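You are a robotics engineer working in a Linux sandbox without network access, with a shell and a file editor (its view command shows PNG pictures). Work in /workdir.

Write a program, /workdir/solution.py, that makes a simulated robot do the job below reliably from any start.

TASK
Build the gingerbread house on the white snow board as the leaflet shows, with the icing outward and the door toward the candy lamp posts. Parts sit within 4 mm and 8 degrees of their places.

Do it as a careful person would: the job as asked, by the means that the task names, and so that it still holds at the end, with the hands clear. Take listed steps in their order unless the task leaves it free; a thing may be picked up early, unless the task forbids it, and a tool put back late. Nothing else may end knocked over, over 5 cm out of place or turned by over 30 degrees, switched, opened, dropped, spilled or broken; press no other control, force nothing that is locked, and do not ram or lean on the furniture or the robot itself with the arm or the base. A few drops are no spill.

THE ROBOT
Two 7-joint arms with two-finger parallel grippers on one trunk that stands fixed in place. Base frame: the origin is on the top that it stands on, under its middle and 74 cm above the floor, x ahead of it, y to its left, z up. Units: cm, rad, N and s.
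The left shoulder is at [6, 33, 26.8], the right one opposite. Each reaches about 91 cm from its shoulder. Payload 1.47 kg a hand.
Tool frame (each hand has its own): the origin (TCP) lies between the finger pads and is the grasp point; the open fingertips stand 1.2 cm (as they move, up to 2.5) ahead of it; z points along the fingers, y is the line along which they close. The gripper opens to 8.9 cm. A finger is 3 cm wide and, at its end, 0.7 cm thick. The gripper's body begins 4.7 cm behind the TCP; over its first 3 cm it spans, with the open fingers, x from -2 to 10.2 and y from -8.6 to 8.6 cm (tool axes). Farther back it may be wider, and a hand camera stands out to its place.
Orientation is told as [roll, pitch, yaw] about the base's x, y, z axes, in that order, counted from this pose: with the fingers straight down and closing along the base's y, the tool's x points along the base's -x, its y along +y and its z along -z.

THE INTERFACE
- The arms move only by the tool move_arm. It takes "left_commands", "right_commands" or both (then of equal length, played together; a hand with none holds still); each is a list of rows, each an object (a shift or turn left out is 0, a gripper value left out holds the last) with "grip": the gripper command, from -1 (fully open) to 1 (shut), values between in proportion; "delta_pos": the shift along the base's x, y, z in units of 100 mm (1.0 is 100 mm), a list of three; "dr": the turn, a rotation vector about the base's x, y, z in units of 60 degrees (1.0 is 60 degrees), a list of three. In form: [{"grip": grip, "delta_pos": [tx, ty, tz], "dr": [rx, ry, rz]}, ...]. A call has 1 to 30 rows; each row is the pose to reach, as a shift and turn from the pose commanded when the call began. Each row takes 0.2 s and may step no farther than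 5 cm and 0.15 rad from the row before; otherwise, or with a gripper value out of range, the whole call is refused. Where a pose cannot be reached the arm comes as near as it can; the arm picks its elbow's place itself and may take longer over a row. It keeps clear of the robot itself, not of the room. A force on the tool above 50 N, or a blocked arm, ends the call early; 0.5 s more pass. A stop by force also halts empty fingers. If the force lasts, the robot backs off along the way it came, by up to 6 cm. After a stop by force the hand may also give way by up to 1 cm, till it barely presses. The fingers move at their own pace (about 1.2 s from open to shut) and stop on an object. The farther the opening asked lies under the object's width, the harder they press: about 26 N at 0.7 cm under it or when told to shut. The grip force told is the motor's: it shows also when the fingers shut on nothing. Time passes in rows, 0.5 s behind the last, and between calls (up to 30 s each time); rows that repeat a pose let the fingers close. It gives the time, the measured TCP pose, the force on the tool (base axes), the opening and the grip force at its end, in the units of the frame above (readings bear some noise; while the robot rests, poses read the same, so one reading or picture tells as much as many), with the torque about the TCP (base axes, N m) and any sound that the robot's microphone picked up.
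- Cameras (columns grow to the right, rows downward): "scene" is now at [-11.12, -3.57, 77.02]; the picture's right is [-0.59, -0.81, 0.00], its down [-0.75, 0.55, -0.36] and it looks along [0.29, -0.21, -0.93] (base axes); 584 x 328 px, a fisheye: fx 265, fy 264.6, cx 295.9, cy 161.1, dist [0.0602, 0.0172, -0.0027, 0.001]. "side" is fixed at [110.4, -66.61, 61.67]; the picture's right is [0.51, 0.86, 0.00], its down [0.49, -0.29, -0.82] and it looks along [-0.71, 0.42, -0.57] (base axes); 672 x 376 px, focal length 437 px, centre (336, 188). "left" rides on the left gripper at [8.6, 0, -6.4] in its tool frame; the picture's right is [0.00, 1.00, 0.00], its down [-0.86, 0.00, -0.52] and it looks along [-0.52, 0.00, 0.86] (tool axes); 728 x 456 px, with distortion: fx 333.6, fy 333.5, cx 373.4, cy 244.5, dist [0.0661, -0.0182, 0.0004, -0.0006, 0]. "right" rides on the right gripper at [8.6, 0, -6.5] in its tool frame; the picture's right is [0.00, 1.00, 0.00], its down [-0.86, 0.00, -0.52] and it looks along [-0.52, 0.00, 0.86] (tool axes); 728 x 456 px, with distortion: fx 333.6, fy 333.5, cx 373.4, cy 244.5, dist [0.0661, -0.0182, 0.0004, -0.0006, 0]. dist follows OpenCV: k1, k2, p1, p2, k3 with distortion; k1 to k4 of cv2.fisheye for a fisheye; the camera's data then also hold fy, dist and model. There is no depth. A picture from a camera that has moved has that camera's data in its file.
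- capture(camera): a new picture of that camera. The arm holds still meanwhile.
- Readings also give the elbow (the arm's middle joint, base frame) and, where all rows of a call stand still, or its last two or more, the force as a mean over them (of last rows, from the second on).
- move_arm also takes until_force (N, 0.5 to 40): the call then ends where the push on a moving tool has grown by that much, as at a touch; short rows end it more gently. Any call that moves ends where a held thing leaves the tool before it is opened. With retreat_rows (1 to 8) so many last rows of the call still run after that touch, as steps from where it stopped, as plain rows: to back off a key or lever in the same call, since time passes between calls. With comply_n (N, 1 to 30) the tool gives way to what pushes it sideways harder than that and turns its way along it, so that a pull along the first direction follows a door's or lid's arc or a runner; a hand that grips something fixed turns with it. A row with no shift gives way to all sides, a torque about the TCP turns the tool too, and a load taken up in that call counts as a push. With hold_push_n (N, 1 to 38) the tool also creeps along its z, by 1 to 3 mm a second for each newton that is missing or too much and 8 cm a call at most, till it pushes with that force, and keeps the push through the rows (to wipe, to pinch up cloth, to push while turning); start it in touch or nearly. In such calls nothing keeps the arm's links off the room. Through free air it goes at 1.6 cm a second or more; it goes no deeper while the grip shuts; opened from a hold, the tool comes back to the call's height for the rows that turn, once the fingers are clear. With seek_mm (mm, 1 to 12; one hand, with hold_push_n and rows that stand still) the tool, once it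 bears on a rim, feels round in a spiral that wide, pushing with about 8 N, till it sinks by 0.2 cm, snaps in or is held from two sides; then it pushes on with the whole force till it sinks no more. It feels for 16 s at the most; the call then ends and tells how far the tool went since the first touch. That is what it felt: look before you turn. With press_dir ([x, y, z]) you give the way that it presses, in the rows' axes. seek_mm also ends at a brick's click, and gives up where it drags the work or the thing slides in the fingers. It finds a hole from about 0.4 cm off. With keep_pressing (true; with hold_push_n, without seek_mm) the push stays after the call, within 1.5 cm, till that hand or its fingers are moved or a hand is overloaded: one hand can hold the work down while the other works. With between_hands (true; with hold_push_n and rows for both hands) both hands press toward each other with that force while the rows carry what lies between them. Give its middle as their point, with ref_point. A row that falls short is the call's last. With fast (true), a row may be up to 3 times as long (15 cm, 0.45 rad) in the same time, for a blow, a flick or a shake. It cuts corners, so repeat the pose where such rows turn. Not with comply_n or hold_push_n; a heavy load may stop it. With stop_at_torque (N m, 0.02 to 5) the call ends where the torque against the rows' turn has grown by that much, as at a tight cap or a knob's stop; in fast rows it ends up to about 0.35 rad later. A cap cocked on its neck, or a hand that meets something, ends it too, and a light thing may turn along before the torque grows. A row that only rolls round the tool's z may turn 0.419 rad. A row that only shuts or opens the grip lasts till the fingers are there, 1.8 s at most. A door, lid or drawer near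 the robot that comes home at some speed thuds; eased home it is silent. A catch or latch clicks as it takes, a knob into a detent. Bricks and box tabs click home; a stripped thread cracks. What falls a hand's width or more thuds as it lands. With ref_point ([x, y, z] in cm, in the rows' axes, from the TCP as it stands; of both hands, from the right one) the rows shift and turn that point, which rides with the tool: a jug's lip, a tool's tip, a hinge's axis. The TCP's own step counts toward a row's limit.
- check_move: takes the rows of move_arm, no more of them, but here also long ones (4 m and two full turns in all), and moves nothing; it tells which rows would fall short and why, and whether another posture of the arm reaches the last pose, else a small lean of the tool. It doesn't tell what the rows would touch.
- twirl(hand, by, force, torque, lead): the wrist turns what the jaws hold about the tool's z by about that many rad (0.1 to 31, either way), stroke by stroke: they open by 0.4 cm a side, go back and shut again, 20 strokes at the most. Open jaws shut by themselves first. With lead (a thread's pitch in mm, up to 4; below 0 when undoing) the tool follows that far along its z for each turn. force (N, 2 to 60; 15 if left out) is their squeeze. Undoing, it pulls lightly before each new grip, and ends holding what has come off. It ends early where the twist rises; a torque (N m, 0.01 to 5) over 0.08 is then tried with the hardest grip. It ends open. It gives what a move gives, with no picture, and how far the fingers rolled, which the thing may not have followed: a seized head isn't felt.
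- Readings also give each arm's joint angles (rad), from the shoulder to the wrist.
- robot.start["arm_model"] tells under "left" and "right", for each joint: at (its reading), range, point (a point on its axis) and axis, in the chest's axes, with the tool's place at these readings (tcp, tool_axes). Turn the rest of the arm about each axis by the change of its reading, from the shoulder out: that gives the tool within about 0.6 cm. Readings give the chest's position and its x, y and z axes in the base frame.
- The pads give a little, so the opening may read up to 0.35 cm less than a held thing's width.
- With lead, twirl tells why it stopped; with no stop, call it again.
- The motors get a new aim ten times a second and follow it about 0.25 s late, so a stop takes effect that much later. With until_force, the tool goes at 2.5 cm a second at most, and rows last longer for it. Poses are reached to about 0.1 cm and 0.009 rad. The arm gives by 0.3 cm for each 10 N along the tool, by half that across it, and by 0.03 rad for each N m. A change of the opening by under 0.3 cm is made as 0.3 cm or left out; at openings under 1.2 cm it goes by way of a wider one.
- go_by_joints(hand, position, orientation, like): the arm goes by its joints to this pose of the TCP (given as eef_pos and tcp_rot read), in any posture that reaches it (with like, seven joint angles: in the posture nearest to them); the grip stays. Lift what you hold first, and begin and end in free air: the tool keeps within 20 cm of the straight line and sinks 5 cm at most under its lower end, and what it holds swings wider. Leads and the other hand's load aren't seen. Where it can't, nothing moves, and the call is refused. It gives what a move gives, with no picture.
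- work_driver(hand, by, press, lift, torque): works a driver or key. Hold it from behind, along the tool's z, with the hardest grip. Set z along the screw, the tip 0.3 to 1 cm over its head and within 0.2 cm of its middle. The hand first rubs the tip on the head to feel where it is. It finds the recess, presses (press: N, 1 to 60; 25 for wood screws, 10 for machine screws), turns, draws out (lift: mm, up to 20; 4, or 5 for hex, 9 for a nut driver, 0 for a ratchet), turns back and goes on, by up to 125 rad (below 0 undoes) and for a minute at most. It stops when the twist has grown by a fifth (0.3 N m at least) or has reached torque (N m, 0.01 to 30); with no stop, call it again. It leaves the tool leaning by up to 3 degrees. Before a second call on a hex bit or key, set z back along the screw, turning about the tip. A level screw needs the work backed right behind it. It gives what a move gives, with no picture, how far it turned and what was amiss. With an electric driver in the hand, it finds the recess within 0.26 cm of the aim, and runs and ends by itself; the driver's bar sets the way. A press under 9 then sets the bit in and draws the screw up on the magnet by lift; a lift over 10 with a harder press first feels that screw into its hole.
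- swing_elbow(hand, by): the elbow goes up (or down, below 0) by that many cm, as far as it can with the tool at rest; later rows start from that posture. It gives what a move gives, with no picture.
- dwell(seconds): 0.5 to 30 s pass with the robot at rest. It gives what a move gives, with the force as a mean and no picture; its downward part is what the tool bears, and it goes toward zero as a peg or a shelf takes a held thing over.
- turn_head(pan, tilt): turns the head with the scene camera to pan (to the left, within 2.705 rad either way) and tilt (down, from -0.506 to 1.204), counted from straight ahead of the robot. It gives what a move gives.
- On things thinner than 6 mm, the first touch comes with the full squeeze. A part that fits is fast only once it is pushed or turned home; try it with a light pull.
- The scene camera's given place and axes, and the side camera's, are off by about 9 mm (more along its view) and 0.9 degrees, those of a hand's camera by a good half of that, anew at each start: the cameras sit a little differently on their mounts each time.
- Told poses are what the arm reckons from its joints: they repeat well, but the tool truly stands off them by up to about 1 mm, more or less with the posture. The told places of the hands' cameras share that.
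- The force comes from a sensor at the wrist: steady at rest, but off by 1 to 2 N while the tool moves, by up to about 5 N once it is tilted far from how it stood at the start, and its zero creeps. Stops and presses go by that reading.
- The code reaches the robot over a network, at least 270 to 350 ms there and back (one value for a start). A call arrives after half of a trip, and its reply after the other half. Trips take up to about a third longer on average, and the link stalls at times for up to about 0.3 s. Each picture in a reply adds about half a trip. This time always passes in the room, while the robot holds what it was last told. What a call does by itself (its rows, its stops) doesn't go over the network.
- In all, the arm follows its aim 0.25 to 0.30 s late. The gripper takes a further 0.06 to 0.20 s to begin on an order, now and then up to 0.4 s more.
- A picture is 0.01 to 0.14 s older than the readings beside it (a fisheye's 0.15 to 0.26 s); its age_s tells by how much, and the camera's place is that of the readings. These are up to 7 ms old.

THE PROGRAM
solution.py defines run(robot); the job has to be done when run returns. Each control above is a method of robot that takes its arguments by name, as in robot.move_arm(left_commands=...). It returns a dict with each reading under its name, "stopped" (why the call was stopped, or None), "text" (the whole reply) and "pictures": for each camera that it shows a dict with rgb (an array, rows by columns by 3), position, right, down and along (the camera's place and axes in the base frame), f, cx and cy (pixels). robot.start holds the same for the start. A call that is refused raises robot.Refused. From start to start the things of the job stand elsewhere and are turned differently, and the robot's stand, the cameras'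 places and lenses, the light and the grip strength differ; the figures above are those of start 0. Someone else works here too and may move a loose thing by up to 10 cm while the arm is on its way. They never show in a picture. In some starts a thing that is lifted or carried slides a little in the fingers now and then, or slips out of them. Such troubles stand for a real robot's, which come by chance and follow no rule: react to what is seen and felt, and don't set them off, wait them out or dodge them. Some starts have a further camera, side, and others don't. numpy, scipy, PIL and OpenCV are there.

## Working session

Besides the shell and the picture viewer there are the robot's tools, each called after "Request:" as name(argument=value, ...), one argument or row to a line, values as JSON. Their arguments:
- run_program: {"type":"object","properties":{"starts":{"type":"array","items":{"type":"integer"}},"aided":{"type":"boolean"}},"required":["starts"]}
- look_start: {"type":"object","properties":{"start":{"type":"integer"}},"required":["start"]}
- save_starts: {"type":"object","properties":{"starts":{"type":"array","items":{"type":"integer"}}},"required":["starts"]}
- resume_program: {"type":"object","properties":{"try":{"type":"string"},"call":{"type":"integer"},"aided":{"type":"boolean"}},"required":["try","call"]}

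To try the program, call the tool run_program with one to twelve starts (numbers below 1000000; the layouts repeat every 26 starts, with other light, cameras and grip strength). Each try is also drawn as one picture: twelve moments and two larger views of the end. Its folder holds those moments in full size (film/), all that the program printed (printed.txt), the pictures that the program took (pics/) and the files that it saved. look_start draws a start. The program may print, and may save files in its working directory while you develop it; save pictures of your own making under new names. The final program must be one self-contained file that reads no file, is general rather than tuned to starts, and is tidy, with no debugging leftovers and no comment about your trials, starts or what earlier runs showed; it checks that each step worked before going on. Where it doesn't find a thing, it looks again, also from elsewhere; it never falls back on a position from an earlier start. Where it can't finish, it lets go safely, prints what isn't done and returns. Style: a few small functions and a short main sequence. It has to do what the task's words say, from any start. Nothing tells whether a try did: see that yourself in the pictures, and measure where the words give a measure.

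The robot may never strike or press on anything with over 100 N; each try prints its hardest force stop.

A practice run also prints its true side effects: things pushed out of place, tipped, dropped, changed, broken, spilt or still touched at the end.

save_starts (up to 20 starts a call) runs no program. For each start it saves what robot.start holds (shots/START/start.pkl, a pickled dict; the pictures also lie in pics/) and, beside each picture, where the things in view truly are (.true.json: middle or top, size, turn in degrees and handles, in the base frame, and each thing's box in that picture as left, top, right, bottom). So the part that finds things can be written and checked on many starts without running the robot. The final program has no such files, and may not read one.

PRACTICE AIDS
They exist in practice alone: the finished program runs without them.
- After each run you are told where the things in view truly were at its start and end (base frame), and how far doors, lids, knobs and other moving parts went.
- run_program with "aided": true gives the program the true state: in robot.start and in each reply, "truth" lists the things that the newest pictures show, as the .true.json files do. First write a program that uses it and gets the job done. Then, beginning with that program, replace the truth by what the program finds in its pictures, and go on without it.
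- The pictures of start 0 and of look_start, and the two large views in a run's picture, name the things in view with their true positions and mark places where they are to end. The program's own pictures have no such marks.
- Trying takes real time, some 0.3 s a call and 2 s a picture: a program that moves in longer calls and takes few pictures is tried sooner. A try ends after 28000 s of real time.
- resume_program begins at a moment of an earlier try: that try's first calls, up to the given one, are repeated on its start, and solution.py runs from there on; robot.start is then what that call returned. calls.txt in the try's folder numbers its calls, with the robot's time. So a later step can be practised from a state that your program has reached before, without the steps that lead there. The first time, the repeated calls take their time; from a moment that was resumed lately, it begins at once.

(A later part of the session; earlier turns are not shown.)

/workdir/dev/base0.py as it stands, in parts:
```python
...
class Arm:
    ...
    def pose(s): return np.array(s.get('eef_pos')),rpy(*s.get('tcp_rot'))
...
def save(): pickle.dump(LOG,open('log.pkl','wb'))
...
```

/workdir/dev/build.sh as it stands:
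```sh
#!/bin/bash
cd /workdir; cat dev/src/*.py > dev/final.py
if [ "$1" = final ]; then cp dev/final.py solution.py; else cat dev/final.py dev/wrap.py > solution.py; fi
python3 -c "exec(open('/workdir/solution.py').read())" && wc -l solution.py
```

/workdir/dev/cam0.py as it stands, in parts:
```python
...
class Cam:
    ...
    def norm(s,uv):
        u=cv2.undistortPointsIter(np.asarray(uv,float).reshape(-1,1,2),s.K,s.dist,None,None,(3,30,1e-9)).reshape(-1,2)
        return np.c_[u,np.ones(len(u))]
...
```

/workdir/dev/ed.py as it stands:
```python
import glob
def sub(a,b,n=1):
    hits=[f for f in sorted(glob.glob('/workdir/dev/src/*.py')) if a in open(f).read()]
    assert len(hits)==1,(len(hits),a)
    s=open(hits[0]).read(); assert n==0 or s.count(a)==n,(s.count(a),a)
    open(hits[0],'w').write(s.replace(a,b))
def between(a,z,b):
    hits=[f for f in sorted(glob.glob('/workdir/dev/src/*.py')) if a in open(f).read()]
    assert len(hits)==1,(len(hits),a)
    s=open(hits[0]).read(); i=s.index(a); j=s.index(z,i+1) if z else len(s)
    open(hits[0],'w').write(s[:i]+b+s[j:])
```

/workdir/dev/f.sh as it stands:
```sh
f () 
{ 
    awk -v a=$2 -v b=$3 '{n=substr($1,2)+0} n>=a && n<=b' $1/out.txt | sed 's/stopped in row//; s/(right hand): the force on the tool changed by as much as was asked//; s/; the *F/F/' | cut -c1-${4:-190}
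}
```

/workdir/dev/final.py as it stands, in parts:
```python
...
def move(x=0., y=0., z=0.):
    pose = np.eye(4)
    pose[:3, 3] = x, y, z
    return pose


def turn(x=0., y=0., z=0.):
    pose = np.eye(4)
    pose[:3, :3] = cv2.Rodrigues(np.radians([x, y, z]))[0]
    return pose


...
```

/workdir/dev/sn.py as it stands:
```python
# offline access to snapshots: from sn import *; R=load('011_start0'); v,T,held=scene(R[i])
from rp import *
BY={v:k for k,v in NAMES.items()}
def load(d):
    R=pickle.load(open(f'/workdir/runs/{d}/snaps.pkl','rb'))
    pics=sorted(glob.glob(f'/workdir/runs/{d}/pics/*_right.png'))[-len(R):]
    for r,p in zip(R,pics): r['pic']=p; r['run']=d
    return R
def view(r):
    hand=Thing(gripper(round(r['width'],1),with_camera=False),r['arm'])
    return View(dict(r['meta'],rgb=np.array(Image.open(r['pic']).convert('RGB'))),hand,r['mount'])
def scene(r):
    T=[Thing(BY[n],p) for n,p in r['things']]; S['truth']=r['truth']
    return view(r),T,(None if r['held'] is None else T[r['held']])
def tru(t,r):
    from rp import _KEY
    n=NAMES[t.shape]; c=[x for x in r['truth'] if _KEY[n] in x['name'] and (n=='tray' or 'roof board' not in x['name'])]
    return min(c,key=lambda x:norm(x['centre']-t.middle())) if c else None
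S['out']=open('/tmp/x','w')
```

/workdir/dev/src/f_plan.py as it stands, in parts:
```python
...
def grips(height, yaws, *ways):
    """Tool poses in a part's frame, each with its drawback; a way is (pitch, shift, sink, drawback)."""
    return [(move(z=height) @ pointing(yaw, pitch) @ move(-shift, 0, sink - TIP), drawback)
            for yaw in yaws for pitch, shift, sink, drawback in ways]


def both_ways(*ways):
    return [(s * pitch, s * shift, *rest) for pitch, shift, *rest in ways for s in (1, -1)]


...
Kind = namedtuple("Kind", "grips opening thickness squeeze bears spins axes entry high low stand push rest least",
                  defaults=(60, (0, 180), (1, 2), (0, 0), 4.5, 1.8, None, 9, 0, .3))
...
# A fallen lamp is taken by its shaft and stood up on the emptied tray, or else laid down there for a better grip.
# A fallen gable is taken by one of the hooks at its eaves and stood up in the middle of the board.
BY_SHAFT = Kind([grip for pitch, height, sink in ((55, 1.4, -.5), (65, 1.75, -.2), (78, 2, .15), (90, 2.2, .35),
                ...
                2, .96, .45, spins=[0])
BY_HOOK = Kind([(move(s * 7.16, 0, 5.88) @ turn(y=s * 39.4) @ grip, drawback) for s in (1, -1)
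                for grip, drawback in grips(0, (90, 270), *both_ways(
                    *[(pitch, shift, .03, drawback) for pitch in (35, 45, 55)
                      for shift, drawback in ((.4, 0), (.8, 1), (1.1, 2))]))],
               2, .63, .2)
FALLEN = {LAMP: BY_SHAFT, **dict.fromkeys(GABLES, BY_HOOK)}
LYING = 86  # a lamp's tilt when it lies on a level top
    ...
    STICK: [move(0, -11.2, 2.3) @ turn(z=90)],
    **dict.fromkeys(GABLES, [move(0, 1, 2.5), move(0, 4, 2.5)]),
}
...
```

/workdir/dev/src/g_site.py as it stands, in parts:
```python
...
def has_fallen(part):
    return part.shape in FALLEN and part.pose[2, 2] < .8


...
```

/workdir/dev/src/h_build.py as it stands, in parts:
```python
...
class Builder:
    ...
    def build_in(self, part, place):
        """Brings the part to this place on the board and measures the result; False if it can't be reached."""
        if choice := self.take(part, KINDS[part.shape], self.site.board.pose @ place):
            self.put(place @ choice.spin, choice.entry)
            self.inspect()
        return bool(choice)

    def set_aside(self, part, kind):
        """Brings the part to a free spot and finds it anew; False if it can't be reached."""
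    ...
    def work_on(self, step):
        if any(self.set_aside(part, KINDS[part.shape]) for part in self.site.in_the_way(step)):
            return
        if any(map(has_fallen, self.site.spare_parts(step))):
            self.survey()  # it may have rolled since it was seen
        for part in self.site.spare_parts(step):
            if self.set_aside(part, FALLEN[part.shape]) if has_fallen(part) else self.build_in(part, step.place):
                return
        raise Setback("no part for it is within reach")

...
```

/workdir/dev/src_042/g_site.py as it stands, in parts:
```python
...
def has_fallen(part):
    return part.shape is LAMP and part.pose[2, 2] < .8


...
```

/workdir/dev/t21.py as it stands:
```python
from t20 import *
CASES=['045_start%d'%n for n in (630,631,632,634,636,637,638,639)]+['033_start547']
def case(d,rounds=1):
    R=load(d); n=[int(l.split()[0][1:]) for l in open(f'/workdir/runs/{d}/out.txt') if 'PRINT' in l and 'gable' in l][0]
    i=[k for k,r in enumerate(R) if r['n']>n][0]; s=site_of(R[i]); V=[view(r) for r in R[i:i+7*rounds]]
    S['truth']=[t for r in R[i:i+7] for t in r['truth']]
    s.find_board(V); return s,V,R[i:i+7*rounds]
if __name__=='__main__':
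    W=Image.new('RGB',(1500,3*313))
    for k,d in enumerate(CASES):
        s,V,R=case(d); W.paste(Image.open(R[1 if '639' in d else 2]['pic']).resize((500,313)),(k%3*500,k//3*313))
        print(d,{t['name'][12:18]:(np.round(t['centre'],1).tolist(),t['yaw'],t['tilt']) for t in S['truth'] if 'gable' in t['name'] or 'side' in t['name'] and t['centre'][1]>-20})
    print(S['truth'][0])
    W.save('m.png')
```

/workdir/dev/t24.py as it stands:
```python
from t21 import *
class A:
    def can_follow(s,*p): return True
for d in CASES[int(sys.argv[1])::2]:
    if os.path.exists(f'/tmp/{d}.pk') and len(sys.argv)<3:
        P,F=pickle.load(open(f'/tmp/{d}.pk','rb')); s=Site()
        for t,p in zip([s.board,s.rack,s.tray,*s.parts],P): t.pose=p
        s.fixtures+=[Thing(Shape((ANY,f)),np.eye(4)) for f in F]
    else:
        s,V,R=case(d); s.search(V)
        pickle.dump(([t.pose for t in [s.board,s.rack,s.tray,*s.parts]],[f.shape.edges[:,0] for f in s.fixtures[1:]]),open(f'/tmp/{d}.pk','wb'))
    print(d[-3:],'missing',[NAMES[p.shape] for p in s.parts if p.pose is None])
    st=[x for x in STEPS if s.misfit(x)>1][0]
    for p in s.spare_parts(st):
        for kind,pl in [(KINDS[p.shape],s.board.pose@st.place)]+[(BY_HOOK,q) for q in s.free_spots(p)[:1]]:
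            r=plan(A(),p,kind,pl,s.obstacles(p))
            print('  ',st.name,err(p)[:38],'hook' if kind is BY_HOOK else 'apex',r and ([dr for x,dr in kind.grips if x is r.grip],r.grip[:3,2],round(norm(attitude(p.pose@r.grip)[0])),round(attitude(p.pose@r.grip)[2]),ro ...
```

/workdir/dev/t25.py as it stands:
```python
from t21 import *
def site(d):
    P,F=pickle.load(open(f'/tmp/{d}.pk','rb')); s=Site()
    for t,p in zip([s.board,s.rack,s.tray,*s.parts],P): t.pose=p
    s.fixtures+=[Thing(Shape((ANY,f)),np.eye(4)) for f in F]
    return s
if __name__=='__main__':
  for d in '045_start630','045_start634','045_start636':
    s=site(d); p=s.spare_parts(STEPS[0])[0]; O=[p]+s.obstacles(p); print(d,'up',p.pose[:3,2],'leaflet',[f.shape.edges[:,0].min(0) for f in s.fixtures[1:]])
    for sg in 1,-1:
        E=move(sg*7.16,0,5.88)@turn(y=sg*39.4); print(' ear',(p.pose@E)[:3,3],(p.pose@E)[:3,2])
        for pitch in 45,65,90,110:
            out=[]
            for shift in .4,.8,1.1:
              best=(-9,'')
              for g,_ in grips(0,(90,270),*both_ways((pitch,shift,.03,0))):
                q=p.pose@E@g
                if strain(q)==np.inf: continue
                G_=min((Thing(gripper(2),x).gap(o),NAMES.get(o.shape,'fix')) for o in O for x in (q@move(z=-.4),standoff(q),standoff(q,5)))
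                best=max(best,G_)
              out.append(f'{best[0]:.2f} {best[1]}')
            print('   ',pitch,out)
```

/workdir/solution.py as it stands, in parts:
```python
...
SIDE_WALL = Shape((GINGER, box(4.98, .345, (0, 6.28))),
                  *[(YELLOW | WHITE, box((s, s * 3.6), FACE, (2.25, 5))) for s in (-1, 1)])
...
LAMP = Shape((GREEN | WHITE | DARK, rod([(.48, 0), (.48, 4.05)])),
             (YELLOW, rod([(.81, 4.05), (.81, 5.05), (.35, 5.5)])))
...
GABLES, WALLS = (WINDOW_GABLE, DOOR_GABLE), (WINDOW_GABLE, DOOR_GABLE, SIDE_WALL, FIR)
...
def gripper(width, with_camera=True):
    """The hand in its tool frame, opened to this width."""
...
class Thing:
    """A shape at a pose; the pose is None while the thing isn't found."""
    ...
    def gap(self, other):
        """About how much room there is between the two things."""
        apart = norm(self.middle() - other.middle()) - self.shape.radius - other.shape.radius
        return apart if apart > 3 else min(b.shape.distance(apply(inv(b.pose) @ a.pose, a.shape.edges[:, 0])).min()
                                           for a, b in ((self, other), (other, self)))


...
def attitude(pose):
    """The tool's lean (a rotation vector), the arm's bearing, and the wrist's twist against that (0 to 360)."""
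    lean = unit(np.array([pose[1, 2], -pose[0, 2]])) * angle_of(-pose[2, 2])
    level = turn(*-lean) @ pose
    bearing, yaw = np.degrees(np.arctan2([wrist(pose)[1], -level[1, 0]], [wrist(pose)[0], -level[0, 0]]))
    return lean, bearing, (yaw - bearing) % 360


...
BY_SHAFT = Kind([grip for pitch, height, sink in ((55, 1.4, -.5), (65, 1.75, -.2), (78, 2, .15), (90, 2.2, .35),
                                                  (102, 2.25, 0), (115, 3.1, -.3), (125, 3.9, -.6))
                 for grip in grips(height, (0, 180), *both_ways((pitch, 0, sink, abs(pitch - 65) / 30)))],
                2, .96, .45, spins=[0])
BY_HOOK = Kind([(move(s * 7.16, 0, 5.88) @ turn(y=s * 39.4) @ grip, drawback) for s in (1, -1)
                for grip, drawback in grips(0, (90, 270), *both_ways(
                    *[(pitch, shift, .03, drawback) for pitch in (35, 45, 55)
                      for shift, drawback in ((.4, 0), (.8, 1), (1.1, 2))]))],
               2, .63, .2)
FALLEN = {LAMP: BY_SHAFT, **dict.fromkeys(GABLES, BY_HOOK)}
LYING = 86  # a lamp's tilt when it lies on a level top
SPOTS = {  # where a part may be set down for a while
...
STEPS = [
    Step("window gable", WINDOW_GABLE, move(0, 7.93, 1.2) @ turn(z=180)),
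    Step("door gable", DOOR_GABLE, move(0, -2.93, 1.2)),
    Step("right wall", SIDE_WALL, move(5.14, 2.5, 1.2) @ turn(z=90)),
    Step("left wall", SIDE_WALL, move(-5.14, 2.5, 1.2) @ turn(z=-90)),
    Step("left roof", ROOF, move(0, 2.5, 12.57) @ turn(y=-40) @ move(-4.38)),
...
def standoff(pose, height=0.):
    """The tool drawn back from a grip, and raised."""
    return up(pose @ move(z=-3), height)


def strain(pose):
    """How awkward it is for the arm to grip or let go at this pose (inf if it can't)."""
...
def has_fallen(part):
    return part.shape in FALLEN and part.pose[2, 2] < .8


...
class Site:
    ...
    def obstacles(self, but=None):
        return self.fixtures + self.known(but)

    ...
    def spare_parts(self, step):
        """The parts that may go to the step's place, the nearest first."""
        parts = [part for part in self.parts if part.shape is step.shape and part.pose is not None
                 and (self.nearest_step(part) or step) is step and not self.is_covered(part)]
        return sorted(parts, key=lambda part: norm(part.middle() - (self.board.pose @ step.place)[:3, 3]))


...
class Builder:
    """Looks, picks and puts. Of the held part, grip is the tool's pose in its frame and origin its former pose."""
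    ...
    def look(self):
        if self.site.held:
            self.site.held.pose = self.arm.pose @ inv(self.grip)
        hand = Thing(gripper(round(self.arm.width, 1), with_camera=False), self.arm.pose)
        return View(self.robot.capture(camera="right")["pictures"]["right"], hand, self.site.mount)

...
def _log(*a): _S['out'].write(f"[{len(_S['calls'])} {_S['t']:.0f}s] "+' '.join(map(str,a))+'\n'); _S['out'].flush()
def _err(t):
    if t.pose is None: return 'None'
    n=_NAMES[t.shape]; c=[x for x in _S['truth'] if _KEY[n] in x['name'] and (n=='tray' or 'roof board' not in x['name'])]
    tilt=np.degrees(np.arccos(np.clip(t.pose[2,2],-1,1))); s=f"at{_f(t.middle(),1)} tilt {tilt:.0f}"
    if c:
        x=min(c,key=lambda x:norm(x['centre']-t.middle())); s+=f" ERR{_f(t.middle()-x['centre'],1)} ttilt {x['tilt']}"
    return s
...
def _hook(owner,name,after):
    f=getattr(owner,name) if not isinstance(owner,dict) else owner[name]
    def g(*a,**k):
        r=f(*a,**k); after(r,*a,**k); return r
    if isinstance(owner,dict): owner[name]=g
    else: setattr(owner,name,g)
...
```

```bash
cd /workdir/dev; python3 - <<'E'
from ed import *
between('''BY_HOOK = Kind(''','''FALLEN = {''','''BY_HOOK = Kind([(move(s * 7.16, 0, 5.88) @ turn(y=s * 39.4) @ grip, drawback) for s in (1, -1)
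                for grip, drawback in grips(0, (90, 270), *both_ways(
                    (35, 0, .2, 0), (45, 0, .1, 0), (45, -.6, .1, 1), (45, -1.1, .1, 2), (90, 1.35, .3, 1)))],
               1.8, .63, .2)
''')
sub('''[move(0, 1, 2.5), move(0, 4, 2.5)]),''','''[*[move(0, y, 2.5) for y in (1, 4)],
                             *[move(0, 0, 2.85) @ turn(z=way) @ turn(x=90) @ move(z=-5) for way in (0, 180)]]),''')
sub('''# A fallen gable is taken by one of the hooks at its eaves and stood up in the middle of the board.''',
'''# A fallen gable is taken by a hook at its eaves, and stood up or laid down in the middle of the board.''')
sub('''            if self.set_aside(part, FALLEN[part.shape]) if has_fallen(part) else self.build_in(part, step.place):
                return
''','''            if not has_fallen(part) and self.build_in(part, step.place):
                return
            if part.shape in FALLEN and self.set_aside(part, FALLEN[part.shape]):
                return
''')
E
sed -i 's/s.free_spots(p)\[:1\]/s.free_spots(p)/; s/^            print(.  .,st.name\(.*\)$/            if r: print("  ",st.name\1; break/' t24.py; ./build.sh; (python3 t24.py 0 > /tmp/a.txt 2>&1 &  python3 t24.py 1 > /tmp/b.txt 2>&1; wait); cat /tmp/a.txt /tmp/b.txt | cut -c1-200; cd ../runs; grep -H "PRINT.*gable" 045*/out.txt 033_start547/out.txt | grep -v "no part" | cut -c1-70
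```

```text
1280 solution.py
630 missing []
632 missing []
   door gable at(25.9 -17.3 5.9) tilt 29 apex ([3], array([-0.26,  0.  , -0.97]), 32, 359, 15, 336)
636 missing []
638 missing []
   window gable at(37.1 -6.3 5.6) tilt 0 apex ([2], array([ 0.,  0., -1.]), 0, 225, 0, 146)
547 missing []
   window gable at(49.3 -19.1 2.7) tilt 90 hook ([0], array([-0.45,  0.71, -0.55]), 45, 248, 57, 199)
631 missing []
   door gable at(25.9 -17.2 6.0) tilt 29 hook ([0], array([-0.52, -0.57, -0.63]), 34, 265, 51, 99)
634 missing []
637 missing []
   window gable at(27.5 -10.1 6.3) tilt 39 hook ([0], array([ 0.52, -0.57, -0.63]), 21, 161, 51, 198)
639 missing []
   door gable at(44.7 -17.9 8.0) tilt 0 apex ([1], array([-0.17,  0.  , -0.98]), 10, 174, 10, 182)
045_start630/out.txt:[36 100s] PRINT window gable: test drop
045_start631/out.txt:[69 174s] PRINT door gable: test drop
045_start632/out.txt:[69 173s] PRINT door gable: test drop
045_start633/out.txt:[69 166s] PRINT door gable: test drop
045_start634/out.txt:[35 100s] PRINT window gable: test drop
045_start635/out.txt:[69 166s] PRINT door gable: test drop
045_start636/out.txt:[35 94s] PRINT window gable: test drop
045_start637/out.txt:[35 97s] PRINT window gable: test drop
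045_start638/out.txt:[35 98s] PRINT window gable: test drop
045_start639/out.txt:[69 168s] PRINT door gable: test drop
033_start547/out.txt:[34 96s] PRINT window gable: stopped in row 13 (r
033_start547/out.txt:[371 1104s] PRINT Not done: window gable, door ga
```

```bash
cd /workdir/dev; cat > stop.py <<'E'


_work=Builder.work_on
def _working(s,step):
    if step.shape is SIDE_WALL: raise ValueError('test over')
    return _work(s,step)
Builder.work_on=_working
_hook(Builder,'travel',lambda r,s,*a:(s.look(),_log('  held',_err(s.site.held))) if s.site.held and s.kind is BY_HOOK else None)
E
./build.sh; cat stop.py >> ../solution.py; cat > t26.py <<'E'
from t25 import *
for d in '045_start630','045_start636':
    s=site(d); p=s.spare_parts(STEPS[0])[0]; O=[p]+s.obstacles(p)
    for g,dr in BY_HOOK.grips:
        q=p.pose@g
        if norm(attitude(q)[0])>20: continue
        print(d[-3:],q[:3,3],round(strain(q),1),[(round(float(x),2),n) for x,n in sorted((min(Thing(gripper(1.8),x).gap(o) for x in (q@move(z=-.4),standoff(q),standoff(q,5))),NAMES.get(o.shape,'fix')) for o in O)[:3]])
E
python3 t26.py
```

```text
1280 solution.py
630 [ 30.97 -14.22   4.44] 1.4 [(-0.63, 'door'), (0.33, 'window'), (1.06, 'rack')]
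630 [ 30.97 -14.22   4.44] 0.1 [(-0.63, 'door'), (0.33, 'window'), (1.06, 'rack')]
630 [38.15 -0.01  2.47] 0.1 [(-4.32, 'fix'), (0.15, 'fix'), (0.33, 'window')]
630 [38.15 -0.01  2.47] 0.3 [(-0.19, 'fix'), (0.15, 'fix'), (0.33, 'window')]
636 [41.91 -8.48  2.44] 0.6 [(0.1, 'board'), (0.16, 'fix'), (0.33, 'window')]
636 [41.91 -8.48  2.44] 0.1 [(0.1, 'board'), (0.16, 'fix'), (0.33, 'window')]
636 [31.79  3.91  3.47] 1.2 [(-1.78, 'fix'), (0.33, 'window'), (1.17, 'fix')]
636 [31.79  3.91  3.47] 0.1 [(-7.77, 'fix'), (0.33, 'window'), (1.17, 'fix')]
```

Request:
resume_program(
  try="033_start547",
  call=34,
  aided=true,
)

```text
start 547: the program ran to its end; ended at 488 s after 140 calls; force stops 0; side effects: gh back broken; picture: runs/046_start547/film.png
truly, at the start (base frame, cm): white snow board middle [50.2, -21.2, 1.2], turned -2.0 degrees; gingerbread window gable middle [23.5, -6.8, 6.5], turned 0.0 degrees; gingerbread door gable middle [23.5, -12.4, 6.5], turned 0.0 degrees; gingerbread side wall middle [23.5, -18.0, 4.2], turned 0.0 degrees; gingerbread side wall middle [23.5, -23.6, 4.2], turned 0.0 degrees; gingerbread roof middle [72.5, -8.6, 2.3], turned 90.0 degrees; gingerbread roof middle [72.5, -20.2, 2.3], turned 90.0 degrees; peppermint ridge stick middle [72.5, -29.2, 2.3], turned 90.0 degrees; candy lamp post middle [11.4, -24.1, 2.8], turned 49.0 degrees; candy lamp post middle [29.6, -26.6, 3.8], turned 14.0 degrees; iced fir cookie middle [23.5, -29.2, 4.4], turned 0.0 degrees; gingerbread leaflet middle [42.4, 11.7, 13.3], turned 2.0 degrees; gingerbread rack middle [23.5, -18.0, 1.2], turned 0.0 degrees; roof board middle [72.5, -18.0, 1.1], turned 0.0 degrees
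truly, at the end (base frame, cm): white snow board middle [49.9, -21.2, 1.2], turned -2.0 degrees; gingerbread window gable middle [50.0, -13.3, 6.5], turned 177.0 degrees; gingerbread door gable middle [49.7, -24.2, 6.7], turned -2.0 degrees; gingerbread side wall middle [23.5, -18.0, 4.2], turned 0.0 degrees; gingerbread side wall middle [23.5, -23.6, 4.2], turned 0.0 degrees; gingerbread roof middle [72.5, -8.6, 2.3], turned 90.0 degrees; gingerbread roof middle [72.5, -20.2, 2.3], turned 90.0 degrees; peppermint ridge stick middle [72.5, -29.2, 2.3], turned 90.0 degrees; candy lamp post middle [11.4, -24.1, 2.8], turned 49.0 degrees; candy lamp post middle [29.6, -26.6, 3.8], turned 14.0 degrees; iced fir cookie middle [23.5, -29.2, 4.4], turned 0.0 degrees; gingerbread rack middle [23.5, -18.0, 1.2], turned 0.0 degrees; gingerbread leaflet middle [42.4, 11.7, 13.3], turned 2.0 degrees; roof board middle [72.5, -18.0, 1.1], turned 0.0 degrees
```

```bash
cd /workdir/runs; source ../dev/f.sh; f 046_start547 0 62 150 | grep -v -E "best|track (board|rack|tray)" | head -40; cd ../dev; python3 - <<'E'
from sn import *
R=load('046_start547'); print([(r['n'],r['caller'][:8],[(t['size'],t['tilt']) for t in r['truth'] if 'window' in t['name']]) for r in R[6:13]])
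W=Image.new('RGB',(1500,626))
for k,r in enumerate(R[8:14]): W.paste(Image.open(r['pic']).resize((500,313)),(k%3*500,k//3*313))
W.save('m.png')
E
```

```text
[18 137s]   track door (342, 480) at(23.4 -12.5 6.6) tilt 0 ERR(-0.1 -0.1 0.1) ttilt 0
[18 137s]   track window (703, 836) at(49.2 -19.0 2.7) tilt 90 ERR(-0.1 -0.0 0.0) ttilt 90
[18 137s]   track side (239, 311) at(23.4 -18.1 4.2) tilt 0 ERR(-0.1 -0.1 -0.0) ttilt 0
[18 137s]   track side (173, 234) at(23.4 -23.7 4.2) tilt 0 ERR(-0.1 -0.1 -0.0) ttilt 0
[36 199s]   track door (364, 485) at(23.4 -12.5 6.6) tilt 0 ERR(-0.1 -0.1 0.1) ttilt 0
[36 199s]   track window (676, 843) at(49.2 -19.0 2.7) tilt 90 ERR(-0.1 -0.0 0.0) ttilt 90
[36 199s]   track side (200, 279) at(23.4 -18.1 4.2) tilt 0 ERR(-0.1 -0.1 -0.0) ttilt 0
[36 199s]   track side (167, 233) at(23.5 -23.7 4.2) tilt 0 ERR(-0.0 -0.1 -0.0) ttilt 0
[40 236s]   grip 1.8 1.75 0.0
[41 236s] PLAN fallen drawback [0] tcp (8.2 -1.7 7.2) z (-0.45 0.71 -0.55) pick lean/twist (38 -23) 248 put (-49 -29) 199 cpu 48
[44 244s]   track window (112, 141) at(49.2 -19.1 2.7) tilt 90 ERR(-0.1 -0.1 0.0) ttilt 90
[44 244s]   track window (112, 141) at(49.2 -19.1 2.7) tilt 90 ERR(-0.1 -0.1 0.0) ttilt 90
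[46 248s]   track window (108, 142) at(49.2 -19.1 2.8) tilt 90 ERR(-0.1 -0.1 0.1) ttilt 90
[46 248s]   track window (226, 284) at(49.2 -19.1 2.8) tilt 90 ERR(-0.1 -0.1 0.1) ttilt 90
[48 254s]   grip 0.2 0.69 25.7
[51 262s]   held at(50.1 -20.2 12.0) tilt 0 ERR(0.5 0.4 1.3) ttilt 6
[54 272s]   grip 1.8 1.82 0.0
  File "solution.py", line 1274, in run
    try: _run(_Proxy(robot))
         ~~~~^^^^^^^^^^^^^^^
  File "solution.py", line 1200, in run
    builder.work_on(step)
    ~~~~~~~~~~~~~~~^^^^^^
  File "solution.py", line 1285, in _working
    if step.shape is SIDE_WALL: raise ValueError('test over')
                                ^^^^^^^^^^^^^^^^^^^^^^^^^^^^^
ValueError: test over

[(18, 'look_fro', [([15.5, 0.7, 11.0], 90)]), (24, 'look_fro', [([15.5, 0.7, 11.0], 90)]), (26, 'look_fro', [([15.5, 0.7, 11.0], 90)]), (28, 'look_fro', [([15.5, 0.7, 11.0], 90)]), (30, 'look_fro', [([15.5, 0.7, 11.0], 90)]), (32, 'look_fro', [([15.5, 0.7, 11.0], 90)]), (34, 'look_fro', [([15.5, 0.7, 11.0], 90)])]
```

View /workdir/dev/m.png

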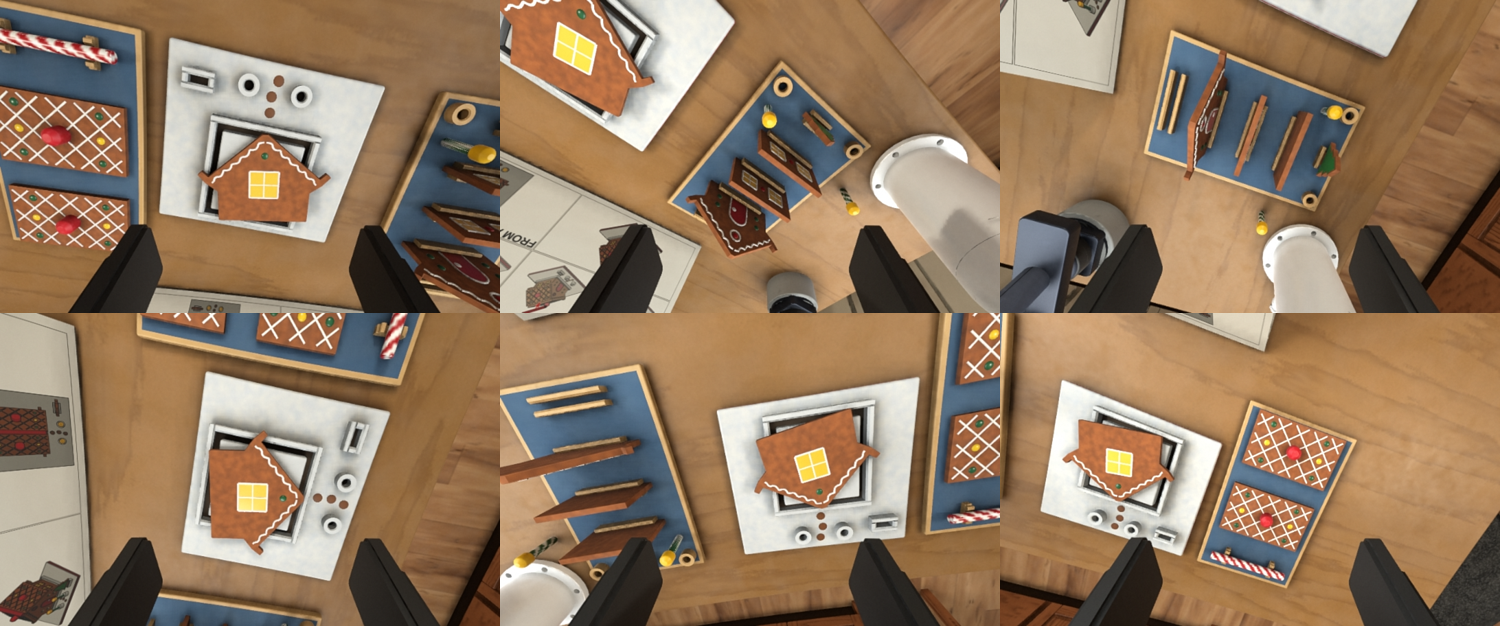

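```bash
cd /workdir/dev; python3 - <<'E'
from sn import *
R=load('046_start547'); last=None
for i,r in enumerate(R):
    w=[(t['size'],t['tilt'],t['centre']) for t in r['truth'] if 'window' in t['name']]
    if w and w!=last: print(i,r['n'],r['caller'][:14],w); last=w
st,C=pickle.load(open('/workdir/runs/046_start547/calls.pkl','rb'))
for n,c in enumerate(C,1):
    if 'crack' in c[2]['text'] or 'sound' in c[2]['text'] or 'snap' in c[2]['text']: print(n,[l for l in c[2]['text'].split('\n') if 'crack' in l or 'sound' in l or 'snap' in l])
W=Image.new('RGB',(1500,313))
for k,r in enumerate([R[15],R[16],R[18]]): W.paste(Image.open(r['pic']).resize((500,313)),(k%3*500,k//3*313))
W.save('m.png')
E
grep -E "LOWER|PLAN|INSPECT|stop:|  grip 0" ../runs/046_start547/out.txt | sed 's/stopped in row//; s/(right hand): the force on the tool changed by as much as was asked//; s/; the *F/F/' | cut -c1-130 | head -14
```

```text
0 6 look_from/surv [([15.5, 0.7, 11.0], 90, [49.3, -19.0, 2.7])]
16 51 <lambda>/g [([15.5, 0.7, 11.0], 6, [49.6, -20.6, 10.7])]
17 59 look_from/surv [([15.5, 0.7, 11.0], 3, [49.9, -20.6, 7.7])]
26 84 regard/g [([15.5, 0.7, 11.0], 0, [50.6, -14.1, 13.5])]
27 89 regard/g [([15.5, 0.7, 11.0], 0, [50.8, -13.3, 8.4])]
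28 101 look_from/insp [([15.5, 0.7, 11.0], 3, [50.3, -13.3, 6.5])]
35 134 look_from/insp [([15.5, 0.7, 11.0], 3, [50.0, -13.3, 6.5])]
[41 236s] PLAN fallen drawback [0] tcp (8.2 -1.7 7.2) z (-0.45 0.71 -0.55) pick lean/twist (38 -23) 248 put (-49 -29) 199 cpu 48
[48 254s]   grip 0.2 0.69 25.7
[75 342s] PLAN window drawback [0] tcp (-0.6 0.0 8.2) z (0.34 0.00 -0.94) pick lean/twist (0 17) 165 put (1 20) 158 cpu 71
[81 356s]   grip 0.2 0.59 28.0
[92 378s] stop:  8 F [0.8, -0.9, -1.7]
[93 380s] stop:  4 F [2.0, 0.0, -2.6]
[95 384s] stop:  5 F [0.8, -0.6, -0.6]
[96 386s] stop:  2 F [1.2, -1.0, -0.5]
[96 386s] LOWER True (0.29 0.02 0.04)
[106 410s] INSPECT [0.34]
[108 412s] PLAN door drawback [0] tcp (0.6 -0.0 8.2) z (-0.34 0.00 -0.94) pick lean/twist (0 20) 142 put (1 20) 169 cpu 72
[114 428s]   grip 0.2 0.59 25.9
[125 453s] stop:  13 F [3.0, -0.2, -1.4]
[128 460s] stop:  6 F [2.3, -0.7, -0.5]
```

View /workdir/dev/m.png

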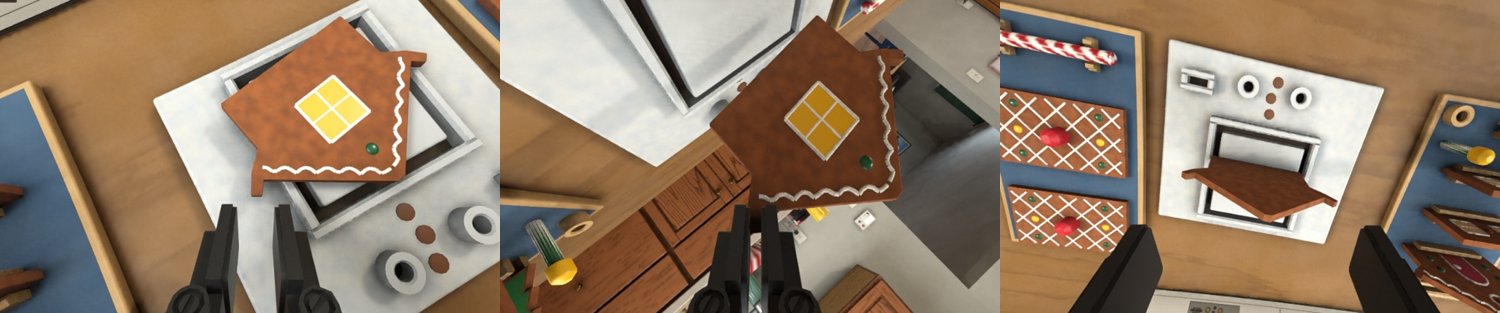

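```bash
cd /workdir/dev; python3 - <<'E'
from sn import *
R=load('046_start547')
W=Image.new('RGB',(1456,456))
for k,i in enumerate([16,30]): W.paste(Image.open(R[i]['pic']),(k*728,0))
W.save('m.png')
print([t for t in R[17]['truth'] if 'window' in t['name']],[t for t in R[35]['truth'] if 'window' in t['name']])
st,C=pickle.load(open('/workdir/runs/046_start547/calls.pkl','rb'))
for n in range(46,55): c=C[n][2]; print(n+1,C[n][0],c['right_grip_width'],c['right_finger_force'],c['right_contact_force'],c['right_torque'],c['right_eef_pos'][2],[k for k in c if 'sound' in k or 'heard' in k])
E
```

```text
[{'name': 'gingerbread window gable', 'centre': [49.9, -20.6, 7.7], 'size': [15.5, 0.7, 11.0], 'yaw': 178.0, 'tilt': 3, 'foot_top_z': [1.8, 13.5]}] [{'name': 'gingerbread window gable', 'centre': [50.0, -13.3, 6.5], 'size': [15.5, 0.7, 11.0], 'yaw': 177.0, 'tilt': 3, 'foot_top_z': [0.6, 12.3]}]
47 move_arm 1.75 0.0 [2.4, -0.3, -0.9] [0.11, 0.2, 0.22] 4.44 []
48 move_arm 0.69 25.7 [2.6, -0.5, -0.3] [0.15, 0.15, 0.15] 4.45 []
49 move_arm 0.63 25.5 [2.0, -0.5, -1.3] [0.1, 0.2, 0.19] 7.48 []
50 move_arm 0.63 25.8 [-2.2, 0.2, 2.2] [0.29, 0.04, 0.21] 13.73 []Traceback (most recent call last):
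  File "<stdin>", line 8, in <module>
KeyError: 'right_grip_width'
```

View /workdir/dev/m.png

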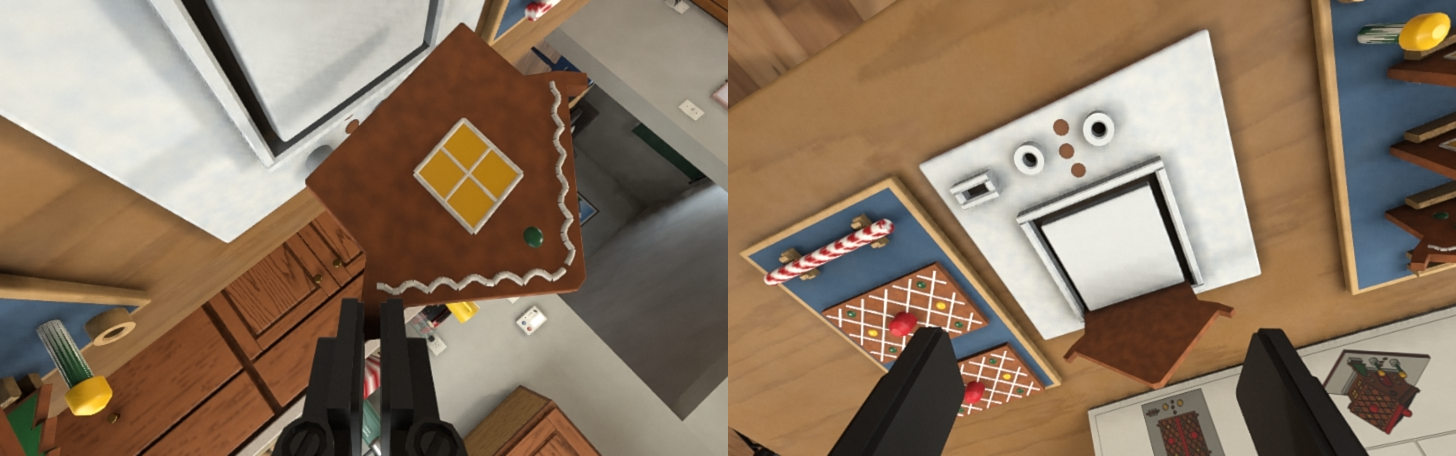

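```bash
cd /workdir/dev; python3 - <<'E'
from ed import *
between('''BY_HOOK = Kind(''','''LYING = 86''','''BY_SLOPE = Kind([(move(x) @ grip, drawback) for x in (-5, -3, 3, 5) for grip, drawback in grips(
    11.25 - .84 * abs(x), (0, 180), *both_ways((10, 0, 1.8, abs(x)), (35, 0, 1.8, abs(x))))], 2.2, .69, .2)
FALLEN = {LAMP: BY_SHAFT, **dict.fromkeys(GABLES, BY_SLOPE)}
''')
between('''[*[move(0, y, 2.5) for y in (1, 4)],''','''\n}''','''[move(0, 1, 2.5), move(0, 4, 2.5)]),''')
sub('''# A fallen gable is taken by a hook at its eaves, and stood up or laid down in the middle of the board.''',
'''# A gable that leans with its tip out of reach is taken by a slope and stood up in the middle of the board.''')
sub('''    return part.shape in FALLEN and part.pose[2, 2] < .8''','''    return part.shape is LAMP and part.pose[2, 2] < .8''')
E
sed -i 's/BY_HOOK/BY_SLOPE/g' t24.py wrap.py stop.py; ./build.sh; cat stop.py >> ../solution.py; (python3 t24.py 0 > /tmp/a.txt 2>&1 &  python3 t24.py 1 > /tmp/b.txt 2>&1; wait); cat /tmp/a.txt /tmp/b.txt | grep -v missing | cut -c1-200
```

```text
1277 solution.py
   door gable at(25.9 -17.3 5.9) tilt 29 apex ([3], array([-0.26,  0.  , -0.97]), 32, 359, 15, 336)
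   window gable at(37.1 -6.3 5.6) tilt 0 apex ([2], array([ 0.,  0., -1.]), 0, 225, 0, 146)
   door gable at(25.9 -17.2 6.0) tilt 29 hook ([5], array([-0.17,  0.  , -0.98]), 30, 178, 10, 162)
   door gable at(44.7 -17.9 8.0) tilt 0 apex ([1], array([-0.17,  0.  , -0.98]), 10, 174, 10, 182)
```

```bash
cd /workdir/dev; cat > t26.py <<'E'
from t25 import *
for d in '045_start637',:
    s=site(d); p=s.spare_parts(STEPS[0])[0]; O=[p]+s.obstacles(p); res=[]
    for x in (-6,-5,-3,3,5,6):
      for pitch in (-55,-35,-10,10,35,55):
       for sink in (1.2,1.8):
        for g,dr in grips(11.25-.84*abs(x),(0,180),(pitch,0,sink,0)):
          q=p.pose@move(x)@g
          if strain(q)<np.inf: res.append((min((round(float(min(Thing(gripper(2.2),y).gap(o) for y in (q@move(z=-.4),standoff(q),standoff(q,5)))),2),NAMES.get(o.shape,'fix')) for o in O),x,pitch,sink,g[:3,2],round(strain(q),1)))
    for r in sorted(res,key=lambda r:-r[0][0])[:6]: print(r)
E
python3 t26.py
```

```text
((0.75, 'window'), 6, -35, 1.2, array([-0.57,  0.  , -0.82]), np.float64(6.8))
((0.75, 'window'), 6, -35, 1.8, array([-0.57,  0.  , -0.82]), np.float64(6.7))
((0.75, 'window'), 6, -10, 1.2, array([-0.17,  0.  , -0.98]), np.float64(4.3))
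((0.75, 'window'), 6, -10, 1.8, array([-0.17,  0.  , -0.98]), np.float64(4.2))
((0.75, 'window'), 6, 10, 1.2, array([-0.17,  0.  , -0.98]), np.float64(1.6))
((0.75, 'window'), 6, 10, 1.8, array([-0.17,  0.  , -0.98]), np.float64(1.6))
```

Request:
resume_program(
  try="045_start631",
  call=69,
  aided=true,
)

```text
start 631: the program ran to its end; ended at 422 s after 88 calls; force stops 0; side effects: none; picture: runs/047_start631/film.png
truly, at the start (base frame, cm): white snow board middle [50.4, -18.7, 1.2], turned -3.0 degrees; gingerbread window gable middle [23.5, -6.8, 6.5], turned 0.0 degrees; gingerbread door gable middle [23.5, -12.4, 6.5], turned 0.0 degrees; gingerbread side wall middle [23.5, -18.0, 4.2], turned 0.0 degrees; gingerbread side wall middle [23.5, -23.6, 4.2], turned 0.0 degrees; gingerbread roof middle [72.5, -8.6, 2.3], turned 90.0 degrees; gingerbread roof middle [72.5, -20.2, 2.3], turned 90.0 degrees; peppermint ridge stick middle [72.5, -29.2, 2.3], turned 90.0 degrees; candy lamp post middle [20.5, -26.3, 3.8], turned -19.0 degrees; candy lamp post middle [32.7, -24.8, 2.8], turned -23.0 degrees; iced fir cookie middle [23.5, -29.2, 4.4], turned 0.0 degrees; gingerbread leaflet middle [38.7, 11.5, 13.3], turned 9.0 degrees; gingerbread rack middle [23.5, -18.0, 1.2], turned 0.0 degrees; roof board middle [72.5, -18.0, 1.1], turned 0.0 degrees
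truly, at the end (base frame, cm): white snow board middle [50.3, -18.7, 1.2], turned -3.0 degrees; gingerbread window gable middle [50.7, -10.8, 6.7], turned 177.0 degrees; gingerbread door gable middle [50.1, -21.6, 6.7], turned -2.0 degrees; gingerbread side wall middle [23.5, -18.3, 4.2], turned 0.0 degrees; gingerbread side wall middle [23.5, -23.6, 4.2], turned 0.0 degrees; gingerbread roof middle [72.5, -8.6, 2.3], turned 90.0 degrees; gingerbread roof middle [72.5, -20.2, 2.3], turned 90.0 degrees; peppermint ridge stick middle [72.5, -29.2, 2.3], turned 90.0 degrees; candy lamp post middle [20.5, -26.3, 3.8], turned -19.0 degrees; candy lamp post middle [32.7, -24.8, 2.8], turned -23.0 degrees; iced fir cookie middle [23.5, -29.2, 4.4], turned 0.0 degrees; gingerbread rack middle [23.5, -18.0, 1.2], turned 0.0 degrees; gingerbread leaflet middle [38.7, 11.5, 13.3], turned 9.0 degrees; roof board middle [72.5, -18.0, 1.1], turned 0.0 degrees
```

```bash
cd /workdir/dev; python3 - <<'E'
from ed import *
sub('for x in (-5, -3, 3, 5)','for x in (-6, -4, 4, 6)')
E
./build.sh; grep -E "PLAN|PRINT|INSPECT|held" ../runs/047_start631/out.txt | cut -c1-110; cp -r src src_047
```

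```text
1277 solution.py
[22 253s] PLAN none door at(25.9 -17.2 6.0) tilt 29 ERR(-0.1 -0.1 0.1) ttilt 29
[24 254s] PLAN fallen drawback [5] tcp (5.1 -0.0 7.7) z (-0.17 0.00 -0.98) pick lean/twist (28 11) 177 put (0 
[33 276s]   held at(50.4 -17.7 12.1) tilt 0 ERR(0.1 -0.0 0.2) ttilt 1
[58 353s] PLAN door drawback [1] tcp (0.6 -0.0 8.5) z (-0.17 0.00 -0.98) pick lean/twist (-0 10) 160 put (0 10
[88 422s] INSPECT [0.12, 0.2]
```

Request:
resume_program(
  try="044_start621",
  call=67,
  aided=true,
)

```text
start 621: the program ran to its end; ended at 892 s after 294 calls; force stops 0; side effects: none; picture: runs/048_start621/film.png
truly, at the start (base frame, cm): white snow board middle [47.8, -19.2, 1.2], turned -16.0 degrees; gingerbread window gable middle [23.5, -6.8, 6.5], turned 0.0 degrees; gingerbread door gable middle [23.5, -12.4, 6.5], turned 0.0 degrees; gingerbread side wall middle [23.5, -18.0, 4.2], turned 0.0 degrees; gingerbread side wall middle [23.5, -23.6, 4.2], turned 0.0 degrees; gingerbread roof middle [75.8, -9.9, 2.3], turned 85.0 degrees; gingerbread roof middle [74.8, -21.5, 2.3], turned 85.0 degrees; peppermint ridge stick middle [73.9, -30.4, 2.3], turned 85.0 degrees; candy lamp post middle [11.0, -24.2, 2.8], turned -53.0 degrees; candy lamp post middle [29.3, -26.8, 3.8], turned -14.0 degrees; iced fir cookie middle [23.5, -29.2, 4.4], turned 0.0 degrees; gingerbread leaflet middle [46.9, 10.6, 13.3], turned 1.0 degrees; gingerbread rack middle [23.5, -18.0, 1.2], turned 0.0 degrees
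truly, at the end (base frame, cm): white snow board middle [47.6, -19.1, 1.2], turned -16.0 degrees; gingerbread window gable middle [49.8, -11.5, 6.7], turned 164.0 degrees; gingerbread door gable middle [46.7, -22.1, 6.7], turned -16.0 degrees; gingerbread side wall middle [53.3, -18.2, 4.4], turned 74.0 degrees; gingerbread side wall middle [43.4, -15.5, 4.4], turned -106.0 degrees; gingerbread roof middle [52.3, -17.9, 10.7], turned -16.0 degrees; gingerbread roof middle [44.3, -15.6, 10.7], turned 164.0 degrees; peppermint ridge stick middle [48.3, -16.9, 13.1], turned 164.0 degrees; candy lamp post middle [42.7, -25.8, 4.0], turned 161.0 degrees; candy lamp post middle [48.1, -27.4, 4.0], turned -166.0 degrees; iced fir cookie middle [53.2, -28.3, 4.6], turned -16.0 degrees; gingerbread rack middle [23.5, -18.0, 1.2], turned 0.0 degrees; gingerbread leaflet middle [46.9, 10.6, 13.3], turned 1.0 degrees; roof board middle [75.0, -19.3, 1.1], turned -5.0 degrees
The house is built.
```

Request:
resume_program(
  try="045_start637",
  call=35,
  aided=true,
)

```text
start 637: the program ran to its end; ended at 1297 s after 467 calls; force stops 0; side effects: none; picture: runs/049_start637/film.png
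truly, at the start (base frame, cm): white snow board middle [47.8, -17.4, 1.2], turned -2.0 degrees; gingerbread window gable middle [23.5, -6.8, 6.5], turned 0.0 degrees; gingerbread door gable middle [23.5, -12.4, 6.5], turned 0.0 degrees; gingerbread side wall middle [23.5, -18.0, 4.2], turned 0.0 degrees; gingerbread side wall middle [23.5, -23.6, 4.2], turned 0.0 degrees; gingerbread roof middle [77.5, -1.2, 1.9], turned 94.0 degrees; gingerbread roof middle [72.5, -20.2, 2.3], turned 90.0 degrees; peppermint ridge stick middle [72.5, -29.2, 2.3], turned 90.0 degrees; candy lamp post middle [15.7, -21.5, 3.8], turned -105.0 degrees; candy lamp post middle [34.7, -18.2, 1.4], turned 119.0 degrees; iced fir cookie middle [23.5, -29.2, 4.4], turned 0.0 degrees; gingerbread leaflet middle [46.5, 10.3, 13.3], turned 1.0 degrees; gingerbread rack middle [23.5, -18.0, 1.2], turned 0.0 degrees
truly, at the end (base frame, cm): white snow board middle [47.6, -17.4, 1.2], turned -2.0 degrees; gingerbread window gable middle [47.9, -9.4, 6.7], turned 178.0 degrees; gingerbread door gable middle [47.4, -20.4, 6.7], turned -2.0 degrees; gingerbread side wall middle [52.8, -15.2, 4.4], turned 88.0 degrees; gingerbread side wall middle [42.6, -14.8, 4.4], turned -92.0 degrees; gingerbread roof middle [51.8, -15.2, 10.7], turned -2.0 degrees; gingerbread roof middle [43.5, -14.8, 10.7], turned 178.0 degrees; peppermint ridge stick middle [47.7, -14.8, 13.1], turned 178.0 degrees; candy lamp post middle [44.4, -25.1, 4.0], turned 141.0 degrees; candy lamp post middle [50.1, -25.4, 4.0], turned -56.0 degrees; iced fir cookie middle [55.3, -24.9, 4.6], turned -2.0 degrees; gingerbread rack middle [23.5, -18.0, 1.2], turned 0.0 degrees; gingerbread leaflet middle [46.5, 10.3, 13.3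], turned 1.0 degrees; roof board middle [72.5, -18.0, 1.1], turned 0.0 degrees
The house is built.
```

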